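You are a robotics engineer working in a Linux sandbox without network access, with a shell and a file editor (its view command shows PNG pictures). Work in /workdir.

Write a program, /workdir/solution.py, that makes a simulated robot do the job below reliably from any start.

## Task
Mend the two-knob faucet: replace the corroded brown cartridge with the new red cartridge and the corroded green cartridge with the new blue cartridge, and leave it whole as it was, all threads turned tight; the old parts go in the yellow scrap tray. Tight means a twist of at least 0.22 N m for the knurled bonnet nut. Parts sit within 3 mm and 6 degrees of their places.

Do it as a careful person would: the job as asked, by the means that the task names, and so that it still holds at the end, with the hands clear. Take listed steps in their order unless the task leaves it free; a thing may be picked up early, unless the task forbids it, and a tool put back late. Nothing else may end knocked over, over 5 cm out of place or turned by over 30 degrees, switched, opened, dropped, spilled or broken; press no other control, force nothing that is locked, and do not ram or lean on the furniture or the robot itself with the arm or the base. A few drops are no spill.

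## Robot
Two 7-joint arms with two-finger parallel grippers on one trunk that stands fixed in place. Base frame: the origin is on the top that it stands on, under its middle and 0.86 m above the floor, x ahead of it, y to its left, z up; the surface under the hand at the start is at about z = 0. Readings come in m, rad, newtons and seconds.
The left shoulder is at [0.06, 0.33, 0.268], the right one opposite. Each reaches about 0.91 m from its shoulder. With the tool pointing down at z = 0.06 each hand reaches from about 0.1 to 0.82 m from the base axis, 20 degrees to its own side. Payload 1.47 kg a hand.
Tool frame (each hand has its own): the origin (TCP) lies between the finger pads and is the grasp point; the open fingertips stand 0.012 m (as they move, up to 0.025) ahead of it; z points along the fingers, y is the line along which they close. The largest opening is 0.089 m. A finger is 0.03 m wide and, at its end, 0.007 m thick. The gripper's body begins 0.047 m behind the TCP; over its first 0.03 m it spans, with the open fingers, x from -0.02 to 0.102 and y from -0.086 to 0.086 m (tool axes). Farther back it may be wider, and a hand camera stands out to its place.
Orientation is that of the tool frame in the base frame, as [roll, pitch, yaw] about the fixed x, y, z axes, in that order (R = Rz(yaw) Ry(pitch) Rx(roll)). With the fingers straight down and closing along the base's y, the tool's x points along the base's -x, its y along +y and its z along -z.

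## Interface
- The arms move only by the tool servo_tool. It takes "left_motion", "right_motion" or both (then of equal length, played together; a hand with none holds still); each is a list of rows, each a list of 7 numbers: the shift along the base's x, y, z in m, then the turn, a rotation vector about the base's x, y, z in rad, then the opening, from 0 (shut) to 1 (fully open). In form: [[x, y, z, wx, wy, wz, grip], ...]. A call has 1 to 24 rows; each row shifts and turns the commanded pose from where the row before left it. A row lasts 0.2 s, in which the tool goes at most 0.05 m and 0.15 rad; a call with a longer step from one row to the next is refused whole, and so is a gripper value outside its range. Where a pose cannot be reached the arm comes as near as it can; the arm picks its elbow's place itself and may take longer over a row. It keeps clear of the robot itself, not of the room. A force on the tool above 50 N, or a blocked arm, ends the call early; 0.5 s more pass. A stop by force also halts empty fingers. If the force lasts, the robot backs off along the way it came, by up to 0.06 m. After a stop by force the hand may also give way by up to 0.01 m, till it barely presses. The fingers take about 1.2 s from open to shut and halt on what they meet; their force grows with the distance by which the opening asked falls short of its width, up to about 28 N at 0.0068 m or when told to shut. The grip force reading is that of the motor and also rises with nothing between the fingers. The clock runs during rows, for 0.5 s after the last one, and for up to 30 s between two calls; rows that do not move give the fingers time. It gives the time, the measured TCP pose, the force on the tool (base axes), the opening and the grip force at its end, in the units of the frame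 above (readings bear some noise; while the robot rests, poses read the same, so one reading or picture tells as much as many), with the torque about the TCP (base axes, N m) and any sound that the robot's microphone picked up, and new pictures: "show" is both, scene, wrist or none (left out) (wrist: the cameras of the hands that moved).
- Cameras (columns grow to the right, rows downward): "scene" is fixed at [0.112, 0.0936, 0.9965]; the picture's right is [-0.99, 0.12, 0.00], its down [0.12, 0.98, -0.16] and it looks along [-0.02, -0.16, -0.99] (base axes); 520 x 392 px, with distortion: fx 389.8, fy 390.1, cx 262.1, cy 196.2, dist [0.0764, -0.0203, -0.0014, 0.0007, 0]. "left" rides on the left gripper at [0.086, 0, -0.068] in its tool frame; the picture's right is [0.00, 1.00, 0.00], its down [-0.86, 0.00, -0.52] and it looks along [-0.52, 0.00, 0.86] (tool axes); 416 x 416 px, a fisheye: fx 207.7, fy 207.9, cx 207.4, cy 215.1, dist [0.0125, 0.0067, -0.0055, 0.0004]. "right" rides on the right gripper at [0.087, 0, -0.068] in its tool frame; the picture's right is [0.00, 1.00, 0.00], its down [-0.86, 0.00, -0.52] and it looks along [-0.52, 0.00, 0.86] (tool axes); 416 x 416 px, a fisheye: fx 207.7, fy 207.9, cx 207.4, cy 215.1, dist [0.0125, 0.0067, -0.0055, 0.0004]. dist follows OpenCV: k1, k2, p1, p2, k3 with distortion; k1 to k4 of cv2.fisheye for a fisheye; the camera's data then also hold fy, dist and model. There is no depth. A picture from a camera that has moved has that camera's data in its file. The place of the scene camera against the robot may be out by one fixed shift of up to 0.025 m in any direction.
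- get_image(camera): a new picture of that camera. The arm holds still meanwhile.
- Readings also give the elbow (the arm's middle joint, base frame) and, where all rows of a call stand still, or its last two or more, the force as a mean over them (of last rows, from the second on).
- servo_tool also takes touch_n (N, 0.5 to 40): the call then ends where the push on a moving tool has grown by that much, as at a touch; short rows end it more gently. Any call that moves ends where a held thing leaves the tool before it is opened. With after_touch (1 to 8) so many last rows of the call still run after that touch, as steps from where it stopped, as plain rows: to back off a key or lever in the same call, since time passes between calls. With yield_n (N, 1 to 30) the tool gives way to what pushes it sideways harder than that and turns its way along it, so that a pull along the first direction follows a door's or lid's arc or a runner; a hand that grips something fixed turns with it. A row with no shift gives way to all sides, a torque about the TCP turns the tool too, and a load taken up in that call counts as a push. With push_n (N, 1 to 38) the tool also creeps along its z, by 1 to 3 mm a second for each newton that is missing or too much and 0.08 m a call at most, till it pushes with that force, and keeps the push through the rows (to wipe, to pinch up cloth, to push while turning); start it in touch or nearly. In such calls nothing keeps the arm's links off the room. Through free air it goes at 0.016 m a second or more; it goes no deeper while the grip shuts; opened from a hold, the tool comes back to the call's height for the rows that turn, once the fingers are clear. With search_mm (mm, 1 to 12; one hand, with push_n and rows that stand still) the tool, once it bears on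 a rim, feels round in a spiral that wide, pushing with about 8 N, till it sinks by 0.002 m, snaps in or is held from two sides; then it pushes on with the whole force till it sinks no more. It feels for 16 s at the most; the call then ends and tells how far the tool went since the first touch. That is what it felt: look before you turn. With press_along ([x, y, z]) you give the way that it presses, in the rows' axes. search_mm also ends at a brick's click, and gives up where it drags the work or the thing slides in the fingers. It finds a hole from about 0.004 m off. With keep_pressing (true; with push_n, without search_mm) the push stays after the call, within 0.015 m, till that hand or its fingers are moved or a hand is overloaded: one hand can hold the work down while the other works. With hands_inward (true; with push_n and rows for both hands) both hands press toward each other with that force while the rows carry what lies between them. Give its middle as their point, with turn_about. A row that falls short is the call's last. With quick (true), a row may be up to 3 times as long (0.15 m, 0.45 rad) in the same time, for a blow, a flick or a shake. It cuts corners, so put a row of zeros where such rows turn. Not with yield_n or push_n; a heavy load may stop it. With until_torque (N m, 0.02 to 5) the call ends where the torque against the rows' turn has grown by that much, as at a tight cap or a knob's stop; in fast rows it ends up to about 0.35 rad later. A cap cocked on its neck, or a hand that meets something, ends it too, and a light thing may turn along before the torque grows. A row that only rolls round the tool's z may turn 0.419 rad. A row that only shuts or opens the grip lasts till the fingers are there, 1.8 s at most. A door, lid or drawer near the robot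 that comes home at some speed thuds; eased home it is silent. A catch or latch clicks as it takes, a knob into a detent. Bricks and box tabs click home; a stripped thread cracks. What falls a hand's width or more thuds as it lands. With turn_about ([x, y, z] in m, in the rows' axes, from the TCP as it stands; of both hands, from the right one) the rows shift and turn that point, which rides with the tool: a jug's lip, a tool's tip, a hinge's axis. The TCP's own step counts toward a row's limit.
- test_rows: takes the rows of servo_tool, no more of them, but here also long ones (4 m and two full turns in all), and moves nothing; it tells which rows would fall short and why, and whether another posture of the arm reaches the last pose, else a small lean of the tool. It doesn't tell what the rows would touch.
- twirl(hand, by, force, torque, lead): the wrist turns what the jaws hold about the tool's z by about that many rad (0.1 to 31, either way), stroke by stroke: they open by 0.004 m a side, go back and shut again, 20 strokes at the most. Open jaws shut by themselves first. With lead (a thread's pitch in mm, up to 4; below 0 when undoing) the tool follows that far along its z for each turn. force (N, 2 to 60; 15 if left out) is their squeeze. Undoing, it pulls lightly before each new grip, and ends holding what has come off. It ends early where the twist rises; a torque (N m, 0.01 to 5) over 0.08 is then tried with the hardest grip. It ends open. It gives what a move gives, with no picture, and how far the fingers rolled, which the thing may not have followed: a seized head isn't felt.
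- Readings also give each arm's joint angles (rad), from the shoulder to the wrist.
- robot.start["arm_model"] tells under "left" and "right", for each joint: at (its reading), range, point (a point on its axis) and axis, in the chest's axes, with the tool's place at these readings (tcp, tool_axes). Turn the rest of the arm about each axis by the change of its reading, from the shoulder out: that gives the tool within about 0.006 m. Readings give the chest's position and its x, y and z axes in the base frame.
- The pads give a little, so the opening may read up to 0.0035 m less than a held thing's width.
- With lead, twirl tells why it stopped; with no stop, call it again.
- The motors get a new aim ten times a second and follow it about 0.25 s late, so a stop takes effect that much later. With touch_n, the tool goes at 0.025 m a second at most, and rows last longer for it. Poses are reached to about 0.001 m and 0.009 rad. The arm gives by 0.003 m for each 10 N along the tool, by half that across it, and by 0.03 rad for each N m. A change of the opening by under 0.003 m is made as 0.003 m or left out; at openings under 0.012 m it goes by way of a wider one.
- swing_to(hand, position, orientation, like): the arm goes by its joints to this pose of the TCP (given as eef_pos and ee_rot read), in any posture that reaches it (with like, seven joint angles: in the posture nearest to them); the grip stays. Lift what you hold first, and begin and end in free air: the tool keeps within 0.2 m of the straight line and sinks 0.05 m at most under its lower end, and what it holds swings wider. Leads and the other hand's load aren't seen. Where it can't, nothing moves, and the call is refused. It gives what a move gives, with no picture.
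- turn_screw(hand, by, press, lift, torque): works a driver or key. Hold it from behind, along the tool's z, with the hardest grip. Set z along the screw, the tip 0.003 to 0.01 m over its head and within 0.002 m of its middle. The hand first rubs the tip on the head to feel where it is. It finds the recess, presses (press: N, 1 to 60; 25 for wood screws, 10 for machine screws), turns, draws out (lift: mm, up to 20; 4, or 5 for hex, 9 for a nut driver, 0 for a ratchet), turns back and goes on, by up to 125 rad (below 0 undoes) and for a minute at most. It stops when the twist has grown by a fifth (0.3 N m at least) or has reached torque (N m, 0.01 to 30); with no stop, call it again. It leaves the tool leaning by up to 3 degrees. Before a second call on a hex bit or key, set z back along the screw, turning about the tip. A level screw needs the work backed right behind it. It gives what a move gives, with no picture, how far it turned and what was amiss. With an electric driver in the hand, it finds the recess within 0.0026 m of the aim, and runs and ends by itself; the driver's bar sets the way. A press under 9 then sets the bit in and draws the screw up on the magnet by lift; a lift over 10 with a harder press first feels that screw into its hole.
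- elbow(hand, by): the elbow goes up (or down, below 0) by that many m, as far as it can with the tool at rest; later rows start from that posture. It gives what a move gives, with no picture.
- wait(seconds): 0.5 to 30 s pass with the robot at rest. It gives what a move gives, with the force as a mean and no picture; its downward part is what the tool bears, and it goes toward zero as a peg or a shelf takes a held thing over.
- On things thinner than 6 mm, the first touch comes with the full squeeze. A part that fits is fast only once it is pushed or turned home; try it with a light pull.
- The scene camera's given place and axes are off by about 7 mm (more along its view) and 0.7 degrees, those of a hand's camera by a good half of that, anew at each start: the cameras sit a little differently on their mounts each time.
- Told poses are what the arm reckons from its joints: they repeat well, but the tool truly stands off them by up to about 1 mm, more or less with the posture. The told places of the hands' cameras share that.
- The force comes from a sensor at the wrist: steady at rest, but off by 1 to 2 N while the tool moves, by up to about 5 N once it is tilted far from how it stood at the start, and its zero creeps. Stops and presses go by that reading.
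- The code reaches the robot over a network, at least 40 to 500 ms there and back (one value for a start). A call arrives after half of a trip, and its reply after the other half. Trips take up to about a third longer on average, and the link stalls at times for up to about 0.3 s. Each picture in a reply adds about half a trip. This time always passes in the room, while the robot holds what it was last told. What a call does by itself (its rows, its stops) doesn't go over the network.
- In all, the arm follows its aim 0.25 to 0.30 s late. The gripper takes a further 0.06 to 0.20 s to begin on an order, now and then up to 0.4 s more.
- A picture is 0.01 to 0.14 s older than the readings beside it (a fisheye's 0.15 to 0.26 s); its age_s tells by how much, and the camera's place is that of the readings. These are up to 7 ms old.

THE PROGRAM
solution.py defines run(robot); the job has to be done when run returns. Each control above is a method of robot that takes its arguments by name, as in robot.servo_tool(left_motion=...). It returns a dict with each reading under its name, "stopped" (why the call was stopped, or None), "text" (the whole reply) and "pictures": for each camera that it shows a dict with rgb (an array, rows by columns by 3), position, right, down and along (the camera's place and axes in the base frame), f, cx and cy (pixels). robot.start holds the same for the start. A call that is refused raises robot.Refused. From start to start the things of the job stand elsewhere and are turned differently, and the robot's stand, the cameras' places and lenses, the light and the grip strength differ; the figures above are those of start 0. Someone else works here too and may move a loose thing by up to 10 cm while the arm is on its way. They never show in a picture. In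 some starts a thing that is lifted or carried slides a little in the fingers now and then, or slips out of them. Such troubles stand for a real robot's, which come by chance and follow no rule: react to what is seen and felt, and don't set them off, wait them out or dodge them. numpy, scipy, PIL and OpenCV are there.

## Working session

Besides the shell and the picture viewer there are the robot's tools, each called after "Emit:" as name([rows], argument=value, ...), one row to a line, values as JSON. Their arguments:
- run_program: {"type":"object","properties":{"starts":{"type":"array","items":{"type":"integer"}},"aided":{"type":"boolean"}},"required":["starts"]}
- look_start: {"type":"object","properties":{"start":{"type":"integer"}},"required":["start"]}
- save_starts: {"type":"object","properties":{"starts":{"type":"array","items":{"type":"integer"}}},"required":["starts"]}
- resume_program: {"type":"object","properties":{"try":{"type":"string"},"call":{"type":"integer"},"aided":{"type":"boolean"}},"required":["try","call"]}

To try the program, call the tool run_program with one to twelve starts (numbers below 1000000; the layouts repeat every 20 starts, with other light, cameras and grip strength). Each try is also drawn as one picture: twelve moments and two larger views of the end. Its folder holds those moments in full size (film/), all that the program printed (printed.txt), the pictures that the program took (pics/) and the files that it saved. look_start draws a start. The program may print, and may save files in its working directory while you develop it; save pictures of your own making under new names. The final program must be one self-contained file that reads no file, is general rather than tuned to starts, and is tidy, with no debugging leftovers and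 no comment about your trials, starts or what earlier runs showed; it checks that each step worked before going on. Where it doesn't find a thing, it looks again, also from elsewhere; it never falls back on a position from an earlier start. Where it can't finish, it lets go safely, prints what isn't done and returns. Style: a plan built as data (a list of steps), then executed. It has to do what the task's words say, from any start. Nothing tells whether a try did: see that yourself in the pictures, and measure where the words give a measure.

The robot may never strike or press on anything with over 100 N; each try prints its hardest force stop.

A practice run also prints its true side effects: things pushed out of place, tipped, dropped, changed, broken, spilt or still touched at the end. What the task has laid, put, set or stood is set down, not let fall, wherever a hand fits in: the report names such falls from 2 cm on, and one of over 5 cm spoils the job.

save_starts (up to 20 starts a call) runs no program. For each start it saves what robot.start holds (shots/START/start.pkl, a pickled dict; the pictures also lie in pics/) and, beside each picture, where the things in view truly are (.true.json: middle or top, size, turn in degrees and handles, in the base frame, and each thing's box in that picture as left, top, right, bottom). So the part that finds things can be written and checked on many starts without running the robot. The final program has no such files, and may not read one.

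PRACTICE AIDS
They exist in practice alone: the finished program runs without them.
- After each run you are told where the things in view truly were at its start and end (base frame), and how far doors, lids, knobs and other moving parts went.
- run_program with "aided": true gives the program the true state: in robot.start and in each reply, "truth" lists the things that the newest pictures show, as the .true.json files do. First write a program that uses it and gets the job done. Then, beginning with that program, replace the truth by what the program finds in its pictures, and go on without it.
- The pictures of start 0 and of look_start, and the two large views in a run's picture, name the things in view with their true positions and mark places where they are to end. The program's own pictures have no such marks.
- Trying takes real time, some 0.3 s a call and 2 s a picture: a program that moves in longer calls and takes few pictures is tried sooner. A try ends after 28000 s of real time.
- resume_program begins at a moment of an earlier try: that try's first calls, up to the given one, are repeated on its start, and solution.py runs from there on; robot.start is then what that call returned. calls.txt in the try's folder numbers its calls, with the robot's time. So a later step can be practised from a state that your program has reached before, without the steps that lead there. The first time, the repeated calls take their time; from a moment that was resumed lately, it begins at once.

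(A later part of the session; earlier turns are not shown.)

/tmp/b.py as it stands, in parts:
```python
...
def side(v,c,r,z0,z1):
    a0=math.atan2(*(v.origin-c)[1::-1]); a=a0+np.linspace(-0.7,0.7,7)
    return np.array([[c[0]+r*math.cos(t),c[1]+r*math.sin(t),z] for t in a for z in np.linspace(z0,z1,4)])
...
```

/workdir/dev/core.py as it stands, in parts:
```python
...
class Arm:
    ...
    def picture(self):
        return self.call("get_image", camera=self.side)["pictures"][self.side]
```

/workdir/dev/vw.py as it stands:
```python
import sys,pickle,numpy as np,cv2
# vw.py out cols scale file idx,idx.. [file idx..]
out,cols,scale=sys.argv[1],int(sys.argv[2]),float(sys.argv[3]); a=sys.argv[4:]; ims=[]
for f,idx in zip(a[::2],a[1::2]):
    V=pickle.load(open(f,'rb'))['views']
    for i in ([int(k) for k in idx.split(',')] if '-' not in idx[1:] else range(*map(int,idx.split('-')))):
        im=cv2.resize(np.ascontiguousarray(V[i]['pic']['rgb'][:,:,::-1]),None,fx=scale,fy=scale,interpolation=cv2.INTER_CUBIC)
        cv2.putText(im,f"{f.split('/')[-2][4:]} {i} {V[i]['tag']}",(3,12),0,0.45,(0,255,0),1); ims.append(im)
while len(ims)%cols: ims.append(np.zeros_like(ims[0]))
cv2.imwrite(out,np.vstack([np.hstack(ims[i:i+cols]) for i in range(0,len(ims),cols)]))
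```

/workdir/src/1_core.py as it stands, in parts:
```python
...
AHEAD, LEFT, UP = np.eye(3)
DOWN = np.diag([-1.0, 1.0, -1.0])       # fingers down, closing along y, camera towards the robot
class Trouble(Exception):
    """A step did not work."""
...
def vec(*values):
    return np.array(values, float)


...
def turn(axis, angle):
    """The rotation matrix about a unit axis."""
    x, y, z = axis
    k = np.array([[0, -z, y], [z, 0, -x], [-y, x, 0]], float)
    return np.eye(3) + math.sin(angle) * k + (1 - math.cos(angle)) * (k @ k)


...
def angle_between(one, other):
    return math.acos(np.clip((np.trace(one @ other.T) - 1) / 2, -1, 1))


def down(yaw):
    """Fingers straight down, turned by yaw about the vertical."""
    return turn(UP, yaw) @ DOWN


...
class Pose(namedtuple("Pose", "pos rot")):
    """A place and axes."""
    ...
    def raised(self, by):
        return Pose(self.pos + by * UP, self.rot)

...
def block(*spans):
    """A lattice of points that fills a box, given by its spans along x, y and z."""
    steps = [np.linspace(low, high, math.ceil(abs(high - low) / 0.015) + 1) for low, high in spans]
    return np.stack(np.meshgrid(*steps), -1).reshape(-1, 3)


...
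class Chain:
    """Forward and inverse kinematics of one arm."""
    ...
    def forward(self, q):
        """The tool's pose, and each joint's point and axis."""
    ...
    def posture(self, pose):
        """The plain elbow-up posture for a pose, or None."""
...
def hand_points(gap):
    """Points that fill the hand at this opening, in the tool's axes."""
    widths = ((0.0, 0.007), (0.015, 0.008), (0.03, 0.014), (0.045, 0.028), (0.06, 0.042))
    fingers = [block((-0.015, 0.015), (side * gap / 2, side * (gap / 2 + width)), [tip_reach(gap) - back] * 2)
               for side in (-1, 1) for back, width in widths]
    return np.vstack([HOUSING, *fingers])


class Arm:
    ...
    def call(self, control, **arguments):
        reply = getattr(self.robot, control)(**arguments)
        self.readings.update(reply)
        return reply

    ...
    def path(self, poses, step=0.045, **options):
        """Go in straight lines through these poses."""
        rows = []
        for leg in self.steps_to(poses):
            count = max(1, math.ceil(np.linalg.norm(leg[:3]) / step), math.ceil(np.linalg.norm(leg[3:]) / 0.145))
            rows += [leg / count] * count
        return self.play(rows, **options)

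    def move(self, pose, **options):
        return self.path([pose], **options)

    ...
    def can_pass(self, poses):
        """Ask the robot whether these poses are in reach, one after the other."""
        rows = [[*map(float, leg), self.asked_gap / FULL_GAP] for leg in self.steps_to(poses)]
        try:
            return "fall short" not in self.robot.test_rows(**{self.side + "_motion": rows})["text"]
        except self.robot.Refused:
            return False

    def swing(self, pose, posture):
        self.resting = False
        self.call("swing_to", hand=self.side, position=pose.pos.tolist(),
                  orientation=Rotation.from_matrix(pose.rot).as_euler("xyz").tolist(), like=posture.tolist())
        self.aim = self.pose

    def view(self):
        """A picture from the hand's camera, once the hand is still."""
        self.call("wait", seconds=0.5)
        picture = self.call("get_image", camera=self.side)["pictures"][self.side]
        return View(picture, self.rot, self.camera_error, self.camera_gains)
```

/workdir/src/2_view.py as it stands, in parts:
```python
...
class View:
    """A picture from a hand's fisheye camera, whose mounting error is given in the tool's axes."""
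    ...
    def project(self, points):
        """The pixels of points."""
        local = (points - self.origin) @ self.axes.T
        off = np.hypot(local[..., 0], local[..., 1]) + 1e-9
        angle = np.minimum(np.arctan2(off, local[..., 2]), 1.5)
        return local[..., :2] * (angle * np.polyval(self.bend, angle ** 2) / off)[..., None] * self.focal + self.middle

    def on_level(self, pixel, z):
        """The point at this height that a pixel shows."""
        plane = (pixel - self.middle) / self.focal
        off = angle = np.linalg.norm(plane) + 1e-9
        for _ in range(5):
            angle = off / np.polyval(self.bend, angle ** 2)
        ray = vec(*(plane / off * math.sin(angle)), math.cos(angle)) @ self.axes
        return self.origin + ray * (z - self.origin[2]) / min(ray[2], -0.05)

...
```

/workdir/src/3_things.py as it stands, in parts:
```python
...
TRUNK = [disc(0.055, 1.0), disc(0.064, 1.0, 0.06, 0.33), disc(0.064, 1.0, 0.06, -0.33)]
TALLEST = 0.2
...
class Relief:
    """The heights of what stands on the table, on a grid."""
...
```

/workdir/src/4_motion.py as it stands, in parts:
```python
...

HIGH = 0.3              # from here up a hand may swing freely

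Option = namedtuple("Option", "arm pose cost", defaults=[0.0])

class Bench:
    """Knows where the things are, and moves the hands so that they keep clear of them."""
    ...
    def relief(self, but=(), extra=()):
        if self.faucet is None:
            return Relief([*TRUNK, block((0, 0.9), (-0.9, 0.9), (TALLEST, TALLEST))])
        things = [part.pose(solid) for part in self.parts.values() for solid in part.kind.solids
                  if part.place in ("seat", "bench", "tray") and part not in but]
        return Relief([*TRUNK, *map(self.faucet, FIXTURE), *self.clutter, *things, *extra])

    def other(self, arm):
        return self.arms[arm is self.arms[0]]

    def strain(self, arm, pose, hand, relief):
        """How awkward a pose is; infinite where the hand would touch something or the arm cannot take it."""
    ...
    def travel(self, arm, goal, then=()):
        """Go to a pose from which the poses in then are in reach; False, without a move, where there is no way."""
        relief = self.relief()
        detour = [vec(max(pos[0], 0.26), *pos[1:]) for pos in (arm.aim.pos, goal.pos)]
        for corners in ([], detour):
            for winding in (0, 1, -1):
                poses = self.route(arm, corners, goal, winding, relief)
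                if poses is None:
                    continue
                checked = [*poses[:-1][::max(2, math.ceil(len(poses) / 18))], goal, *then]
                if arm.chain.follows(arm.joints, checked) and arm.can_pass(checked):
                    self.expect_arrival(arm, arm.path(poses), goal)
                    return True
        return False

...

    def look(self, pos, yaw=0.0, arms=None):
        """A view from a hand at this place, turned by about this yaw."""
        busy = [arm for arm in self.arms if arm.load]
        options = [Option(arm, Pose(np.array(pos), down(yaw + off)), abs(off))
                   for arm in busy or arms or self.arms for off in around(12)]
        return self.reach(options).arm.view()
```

View /workdir/dev/sc0.png

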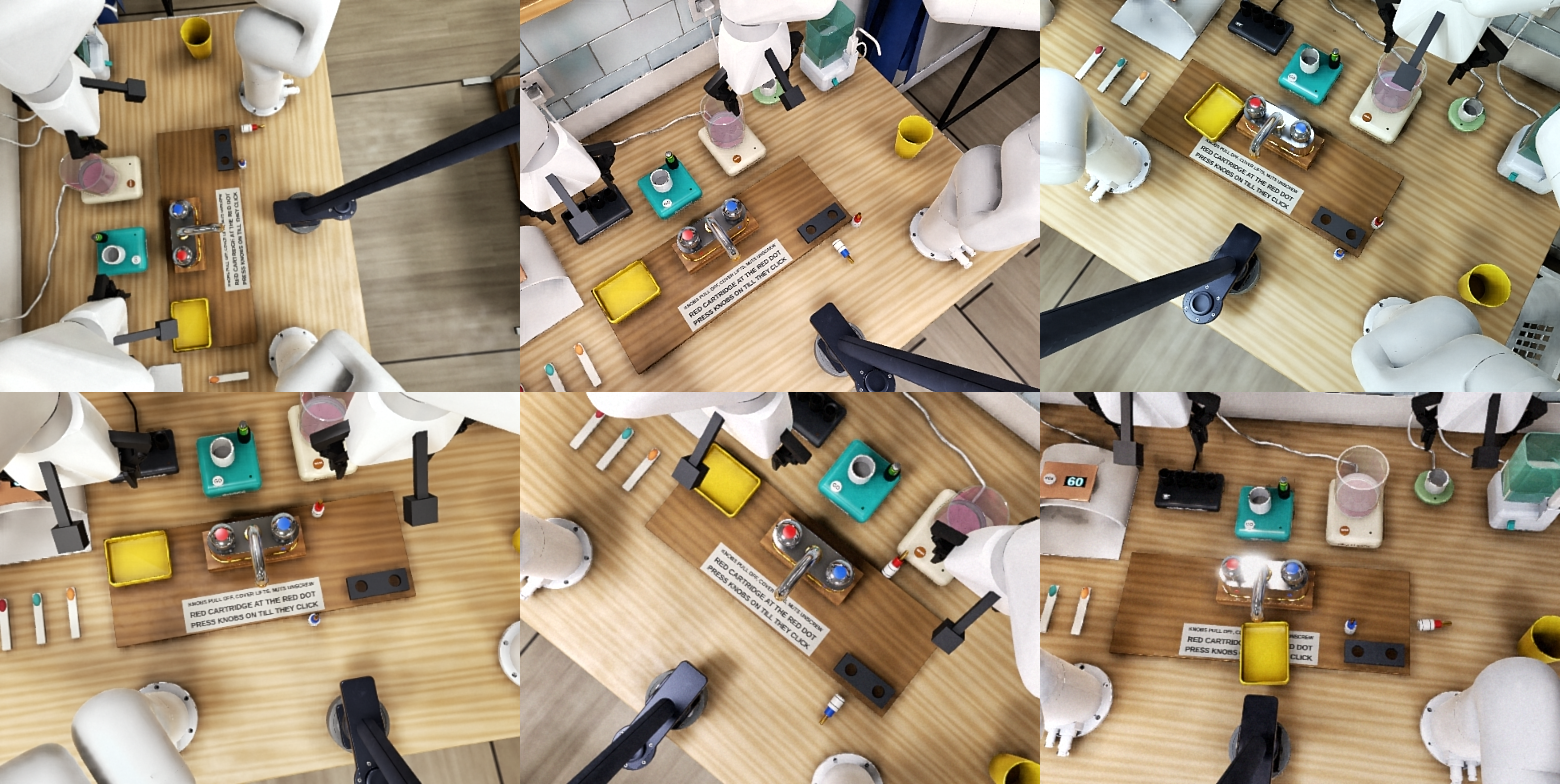

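```bash
cd /workdir && cat > dev/exp12.py <<'E'
import pickle,traceback,time
LOG=open('log.txt','a',buffering=1)
def log(*a): print(*a,file=LOG)
def run(robot):
    try: job(robot)
    except Exception: traceback.print_exc(); traceback.print_exc(file=LOG)
def job(robot):
    b=Bench(robot); out=[]; T={}
    def keep(v,arm,tag):
        for t in b.readings.get('truth',[]): T[t['name']]=t
        out.append({'pic':v.picture,'rot':v.tool,'pos':arm.pos,'side':arm.side,'tag':tag}); log(tag,arm.side,b.readings['time'],np.round(arm.pos,3),np.round(arm.joints,2))
        pickle.dump({'views':out,'truth':T},open('views.pkl','wb'))
    R,L=b.arms
    L.move(Pose(vec(0.3,0.4,0.3),L.aim.rot))
    R.move(Pose(vec(0.33,-0.16,0.3),DOWN)); R.path([Pose(vec(0.33,-0.16,0.3),down(-1.57)),Pose(vec(0.33,-0.16,0.3),down(-3.1))])
    r=turn(LEFT,-1.35)@down(-3.1)
    for p in ((0.42,-0.1,0.33),(0.42,-0.05,0.42),(0.42,-0.3,0.42),(0.42,-0.05,0.54)):
        g=Pose(vec(*p),r); log(R.can_pass([g])); log(R.move(g,step=0.02)['stopped']); keep(R.view(),R,'wall')
    for k,t in T.items(): log(k,t.get('centre'),t.get('size'),t.get('foot_top_z'))
E
cat src/1_core.py src/2_view.py src/3_things.py src/4_motion.py dev/exp12.py > solution.py; python3 - <<'E'
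import pickle,numpy as np
exec(open('/workdir/src/1_core.py').read())
# where the joint-space swing from the last sweep pose to the rest pose takes the wrist
s=pickle.load(open('/workdir/shots/5/start.pkl','rb')); c=Chain(s['arm_model']['right'],vec(0,0,0.268))
q0=vec(1.33,0.87,-0.18,0.65,0.14,1.64,-1.92); q1=c.posture(Pose(vec(0.26,-0.58,0.36),down(-1.9)))
for t in np.linspace(0,1,11):
    p,pts,_=c.forward(q0+t*(q1-q0)); print(round(t,1),np.round(p.pos,3),'wrist',np.round(pts[5],3),'elbow',np.round(pts[3],3))
E
```

```text
0.0 [0.26  0.307 0.266] wrist [0.236 0.238 0.514] elbow [ 0.13  -0.082  0.417]
0.1 [0.387 0.227 0.297] wrist [0.351 0.163 0.545] elbow [ 0.172 -0.124  0.452]
0.2 [0.484 0.122 0.324] wrist [0.437 0.065 0.572] elbow [ 0.197 -0.175  0.482]
0.3 [0.547 0.001 0.347] wrist [ 0.49  -0.046  0.594] elbow [ 0.202 -0.228  0.509]
0.4 [ 0.575 -0.124  0.365] wrist [ 0.51  -0.16   0.612] elbow [ 0.189 -0.276  0.531]
0.5 [ 0.571 -0.245  0.378] wrist [ 0.5   -0.268  0.625] elbow [ 0.16  -0.313  0.548]
0.6 [ 0.539 -0.353  0.386] wrist [ 0.464 -0.361  0.633] elbow [ 0.122 -0.334  0.559]
0.7 [ 0.485 -0.443  0.388] wrist [ 0.41  -0.434  0.635] elbow [ 0.079 -0.337  0.565]
0.8 [ 0.416 -0.511  0.384] wrist [ 0.345 -0.484  0.631] elbow [ 0.04  -0.323  0.565]
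0.9 [ 0.339 -0.556  0.375] wrist [ 0.277 -0.512  0.622] elbow [ 0.011 -0.292  0.559]
1.0 [ 0.26 -0.58  0.36] wrist [ 0.212 -0.521  0.607] elbow [-0.004 -0.25   0.548]
```

Emit:
run_program(starts=[25], aided=true)

```text
start 25: the program ran to its end; ended at 24 s after 19 calls; force stops 0; side effects: none; picture: runs/017_start25/film.png
truly, at the start (base frame, m): new red cartridge middle [0.243, -0.296, 0.01], turned 8.0 degrees; new blue cartridge middle [0.22, -0.14, 0.042], turned -144.0 degrees; chrome spout cover middle [0.251, 0.02, 0.096], turned -90.0 degrees; red faucet knob middle [0.285, 0.071, 0.106], turned -90.0 degrees; blue faucet knob middle [0.285, -0.031, 0.106], turned -90.0 degrees; scrap top [0.161, 0.01, 0.016], turned 6.0 degrees; brush washer plug middle [0.676, 0.16, 0.192], turned -90.0 degrees; shaker cradle middle [0.455, 0.048, 0.049], turned to -0.0 degrees (shut 0.0, open 8.0); battery charger plug middle [0.676, 0.22, 0.192], turned -90.0 degrees; brush washer key middle [0.41, -0.12, 0.038], slid to -0.0 (shut 0.0, open 0.003); shaker start key middle [0.41, 0.065, 0.035], slid to -0.0 (shut 0.0, open 0.003); charger switch middle [0.465, 0.24, 0.027], turned to -0.0 degrees (shut 0.0, open 50.0); brush washer middle [0.463, -0.14, 0.073], turned -90.0 degrees; rechargeable battery middle [0.486, 0.004, 0.058], turned 0.0 degrees; toothbrush dock plug middle [0.676, -0.24, 0.192], turned -90.0 degrees; battery charger middle [0.493, 0.2, 0.024], turned -90.0 degrees
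truly, at the end (base frame, m): new red cartridge middle [0.243, -0.296, 0.01], turned 8.0 degrees; new blue cartridge middle [0.22, -0.14, 0.042], turned -144.0 degrees; chrome spout cover middle [0.251, 0.02, 0.096], turned -90.0 degrees; red faucet knob middle [0.285, 0.071, 0.106], turned -90.0 degrees; blue faucet knob middle [0.285, -0.031, 0.106], turned -90.0 degrees; scrap top [0.161, 0.01, 0.016], turned 6.0 degrees; gauze box middle [0.577, -0.014, 0.543], turned -98.0 degrees; face mask box middle [0.575, -0.128, 0.545], turned -95.0 degrees; nail lamp timer key middle [0.448, 0.438, 0.086], slid to -0.0 (shut 0.0, open 0.003); gel nail swatch middle [0.222, 0.42, 0.004], turned 0.0 degrees; gel nail swatch middle [0.222, 0.36, 0.004], turned 0.0 degrees; nail lamp middle [0.433, 0.41, 0.042], turned -90.0 degrees; gel nail swatch middle [0.222, 0.48, 0.004], turned 0.0 degrees; wax warmer lid middle [0.5, 0.64, 0.12], turned to -0.0 degrees (shut 0.0, open 105.0); filling jug middle [0.257, 0.679, 0.063], turned 100.0 degrees; wax warmer dial middle [0.408, 0.64, 0.034], turned to 0.0 degrees (shut 0.0, open 200.0)
truly, parts that move: shaker cradle turns from 0 (shut) to 8 (open) degrees: -0 at the start, -0 to -0 on the way, -0 at the end; brush washer key slides from 0 (shut) to 3 (open) mm: -0 at the start, -0 to -0 on the way, -0 at the end; shaker start key slides from 0 (shut) to 3 (open) mm: -0 at the start, -0 to -0 on the way, -0 at the end; charger switch turns from 0 (shut) to 50 (open) degrees: -0 at the start, -0 to -0 on the way, -0 at the end; nail lamp timer key slides from 0 (shut) to 3 (open) mm: -0 at the start, -0 to -0 on the way, -0 at the end; wax warmer lid turns from 0 (shut) to 105 (open) degrees: -0 at the start, -0 to -0 on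 the way, -0 at the end; wax warmer dial turns from 0 (shut) to 200 (open) degrees: 0 at the start, 0 to 0 on the way, 0 at the end
```

```bash
cd /workdir && cut -c1-150 runs/017_start25/log.txt | grep -v "cartridge\|knob\|plug\|swatch\|cord"; python3 dev/vw.py dev/m.png 2 1.7 runs/017_start25/views.pkl 0-4
```

```text
True
None
wall right 12.0 [ 0.419 -0.1    0.33 ] [-0.33 -1.16  0.92  2.82 -0.91 -0.07  1.69]
True
None
wall right 15.0 [ 0.42  -0.05   0.419] [-0.12 -0.91  0.78  2.56 -0.87  0.28  1.5 ]
True
None
wall right 19.4 [ 0.42 -0.3   0.42] [-0.02 -1.11 -0.16  2.94 -1.13 -0.06  0.94]
True
None
wall right 23.9 [ 0.42  -0.049  0.54 ] [ 0.09 -0.76  0.58  2.28 -0.81  0.54  1.22]
chrome spout cover [0.251, 0.02, 0.096] [0.156, 0.123, 0.104] [0.044, 0.148]
scrap None [0.104, 0.079] None
nail lamp timer key [0.448, 0.438, 0.086] None None
brush washer key [0.41, -0.12, 0.038] None None
rechargeable battery [0.486, 0.004, 0.058] [0.014, 0.014, 0.048] [0.034, 0.083]
brush washer [0.463, -0.14, 0.073] [0.11, 0.145, 0.145] [0.0, 0.145]
nail lamp [0.433, 0.41, 0.042] [0.192, 0.205, 0.083] [0.0, 0.083]
shaker cradle [0.455, 0.048, 0.049] None None
gauze box [0.577, -0.014, 0.543] [0.085, 0.04, 0.085] [0.5, 0.585]
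face mask box [0.575, -0.128, 0.545] [0.1, 0.03, 0.09] [0.5, 0.59]
charger switch [0.465, 0.24, 0.027] None None
wax warmer lid [0.5, 0.64, 0.12] None None
filling jug [0.257, 0.679, 0.063] [0.135, 0.096, 0.125] [0.0, 0.125]
```

View /workdir/dev/m.png

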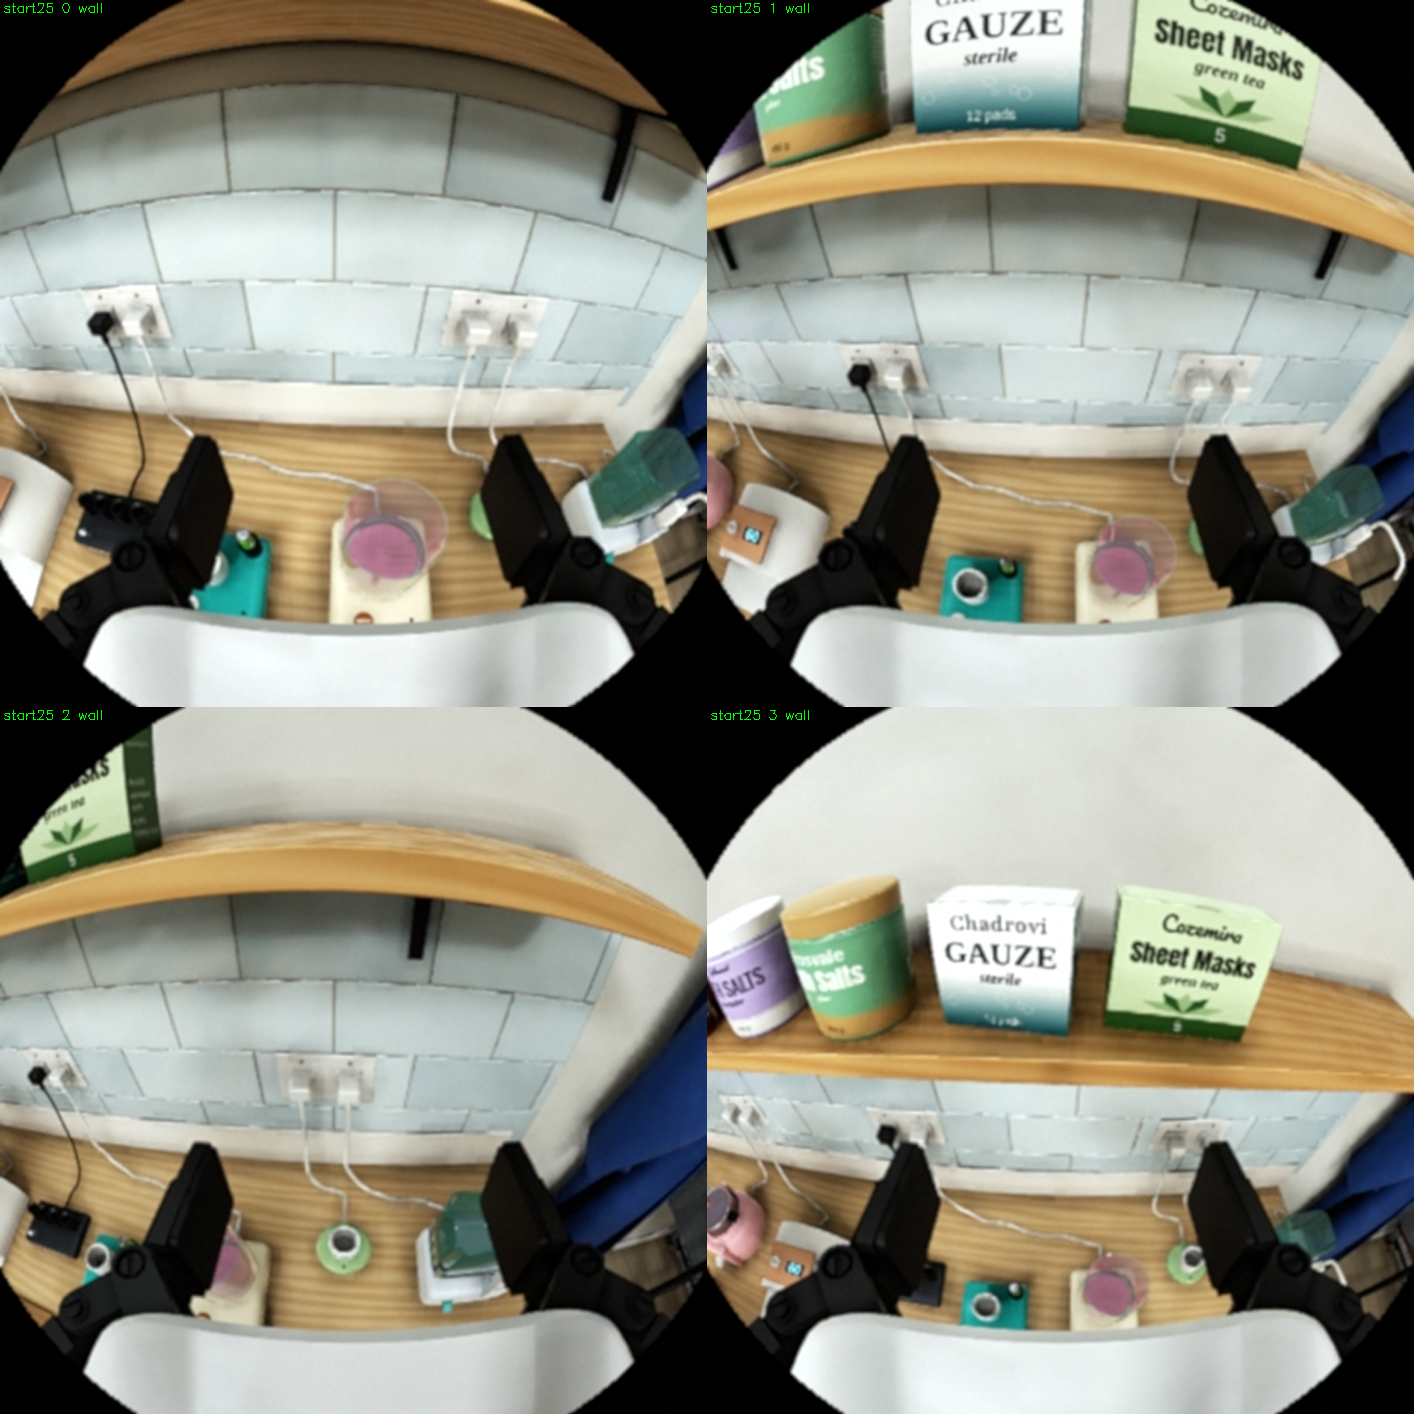

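```bash
cd /workdir/src && python3 - <<'E'
s=open('4_motion.py').read()
a=s.index("    def swing(self"); b=s.index("    def look(self")
s=s[:a]+'''    def raise_elbow(self, arm):
        """Bring a sunken elbow back up."""
        posture = arm.chain.posture(arm.pose)
        if posture is not None:
            sunk = arm.chain.forward(posture)[1][3, 2] - arm.readings[arm.side + "_elbow"][2]
            if sunk > 0.06:
                with suppress(self.robot.Refused):
                    arm.call("elbow", hand=arm.side, by=float(sunk))

    def reach(self, options, hover=0.0, gap=None, but=()):
        """Bring a hand over the least awkward of these poses, the other hand out of its way; give that option."""
        relief, hand = self.relief(but), hand_points(gap or options[0].arm.gap)
        costs = [option.cost + 0.15 * angle_between(option.pose.rot, option.arm.aim.rot) + 0.6 * option.arm.resting
                 + self.strain(option.arm, option.pose, hand, relief) for option in options]
        for option in [options[index] for index in np.argsort(costs)[:8] if costs[index] < math.inf]:
            self.rest(self.other(option.arm))
            option.arm.asked_gap = gap or option.arm.asked_gap
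            if self.travel(option.arm, option.pose.raised(hover), [option.pose]):
                return option
        raise Trouble("no hand finds a way there")

    def rest(self, arm):
        """Take a hand out to its side."""
        arm.resting = arm.resting or any(self.travel(arm, Pose(vec(0.33, arm.sign * 0.44, 0.3), down(arm.sign * yaw)))
                                         for yaw in (1.4, 2.2, -2.6))

'''+s[b:]
s=s.replace('HIGH = 0.3              # from here up a hand may swing freely\n\n','')
s=s.replace('''        relief = self.relief()
        detour''','''        self.raise_elbow(arm)
        relief = self.relief()
        detour''')
s=s.replace("return Relief([*TRUNK, block((0, 0.9), (-0.9, 0.9), (TALLEST, TALLEST))])","return Relief([*TRUNK, block((0, 0.9), (-0.9, 0.9), (TALLEST, TALLEST))])")
open('4_motion.py','w').write(s)
s=open('1_core.py').read()
a=s.index("    def swing(self"); b=s.index("    def view(self")
s=s[:a]+s[b:]
open('1_core.py','w').write(s)
s=open('2_view.py').read()
s=s.replace('''        """The point at this height that a pixel shows."""''','''        """The point at this height, or the points at these heights, that a pixel shows."""''')
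s=s.replace("return self.origin + ray * (z - self.origin[2]) / min(ray[2], -0.05)","return self.origin + np.multiply.outer(z - self.origin[2], ray / min(ray[2], -0.05))")
open('2_view.py','w').write(s)
E
cat > /tmp/t2.py <<'E'
import pickle,time,json,glob
for f in ('1_core','2_view'): exec(open(f'/workdir/src/{f}.py').read())
np.set_printoptions(precision=3,suppress=True,linewidth=200)
V=pickle.load(open('/workdir/runs/017_start25/views.pkl','rb'))['views']
v=View(V[3]['pic'],V[3]['rot']); print('shelf front',v.on_level(vec(208,208),0.5), v.on_level(vec(208,219),0.48))
# top-down composite of the table from the sweep
for run in ('016_start21','016_start27'):
    D=pickle.load(open(f'/workdir/runs/{run}/views.pkl','rb')); k=D['truth']['red faucet knob']['centre']; F=vec(k[0],k[1]-0.051,0)
    vs=[View(d['pic'],d['rot']) for d in D['views'] if d['tag']=='sweep']
    xs,ys=np.meshgrid(np.arange(0.3,-0.33,-0.001),np.arange(0.75,-0.7,-0.001),indexing='ij'); P=np.stack([xs,ys,0*xs],-1)+F
    best=np.full(xs.shape,9.); im=np.zeros(xs.shape+(3,),np.uint8)
    for v in vs:
        px=v.project(P).astype(np.float32); d=np.linalg.norm(P-v.origin,axis=-1); d[(px[...,1]>250)|(np.linalg.norm(px-v.middle,axis=-1)>205)]=9
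        c=cv2.remap(v.picture['rgb'],px[...,0],px[...,1],cv2.INTER_LINEAR); m=d<best; im[m]=c[m]; best[m]=d[m]
    im=np.ascontiguousarray(im[:,:,::-1])
    for x in np.arange(-0.3,0.31,0.1): r=int(round((0.3-x)*1000)); cv2.line(im,(0,r),(1450,r),(0,255,0),1); cv2.putText(im,'%.1f'%x,(2,r-2),0,0.45,(0,255,0))
    for y in np.arange(-0.6,0.71,0.1): c=int(round((0.75-y)*1000)); cv2.line(im,(c,0),(c,630),(0,255,0),1); cv2.putText(im,'%.1f'%y,(c+2,12),0,0.45,(0,255,0))
    cv2.imwrite(f'/tmp/{run}.png',im)
cv2.imwrite('/workdir/dev/m.png',np.vstack([cv2.imread(f'/tmp/{r}.png') for r in ('016_start21','016_start27')]))
E
python3 /tmp/t2.py
```

```text
shelf front [ 0.527 -0.051  0.5  ] [ 0.532 -0.051  0.48 ]
```

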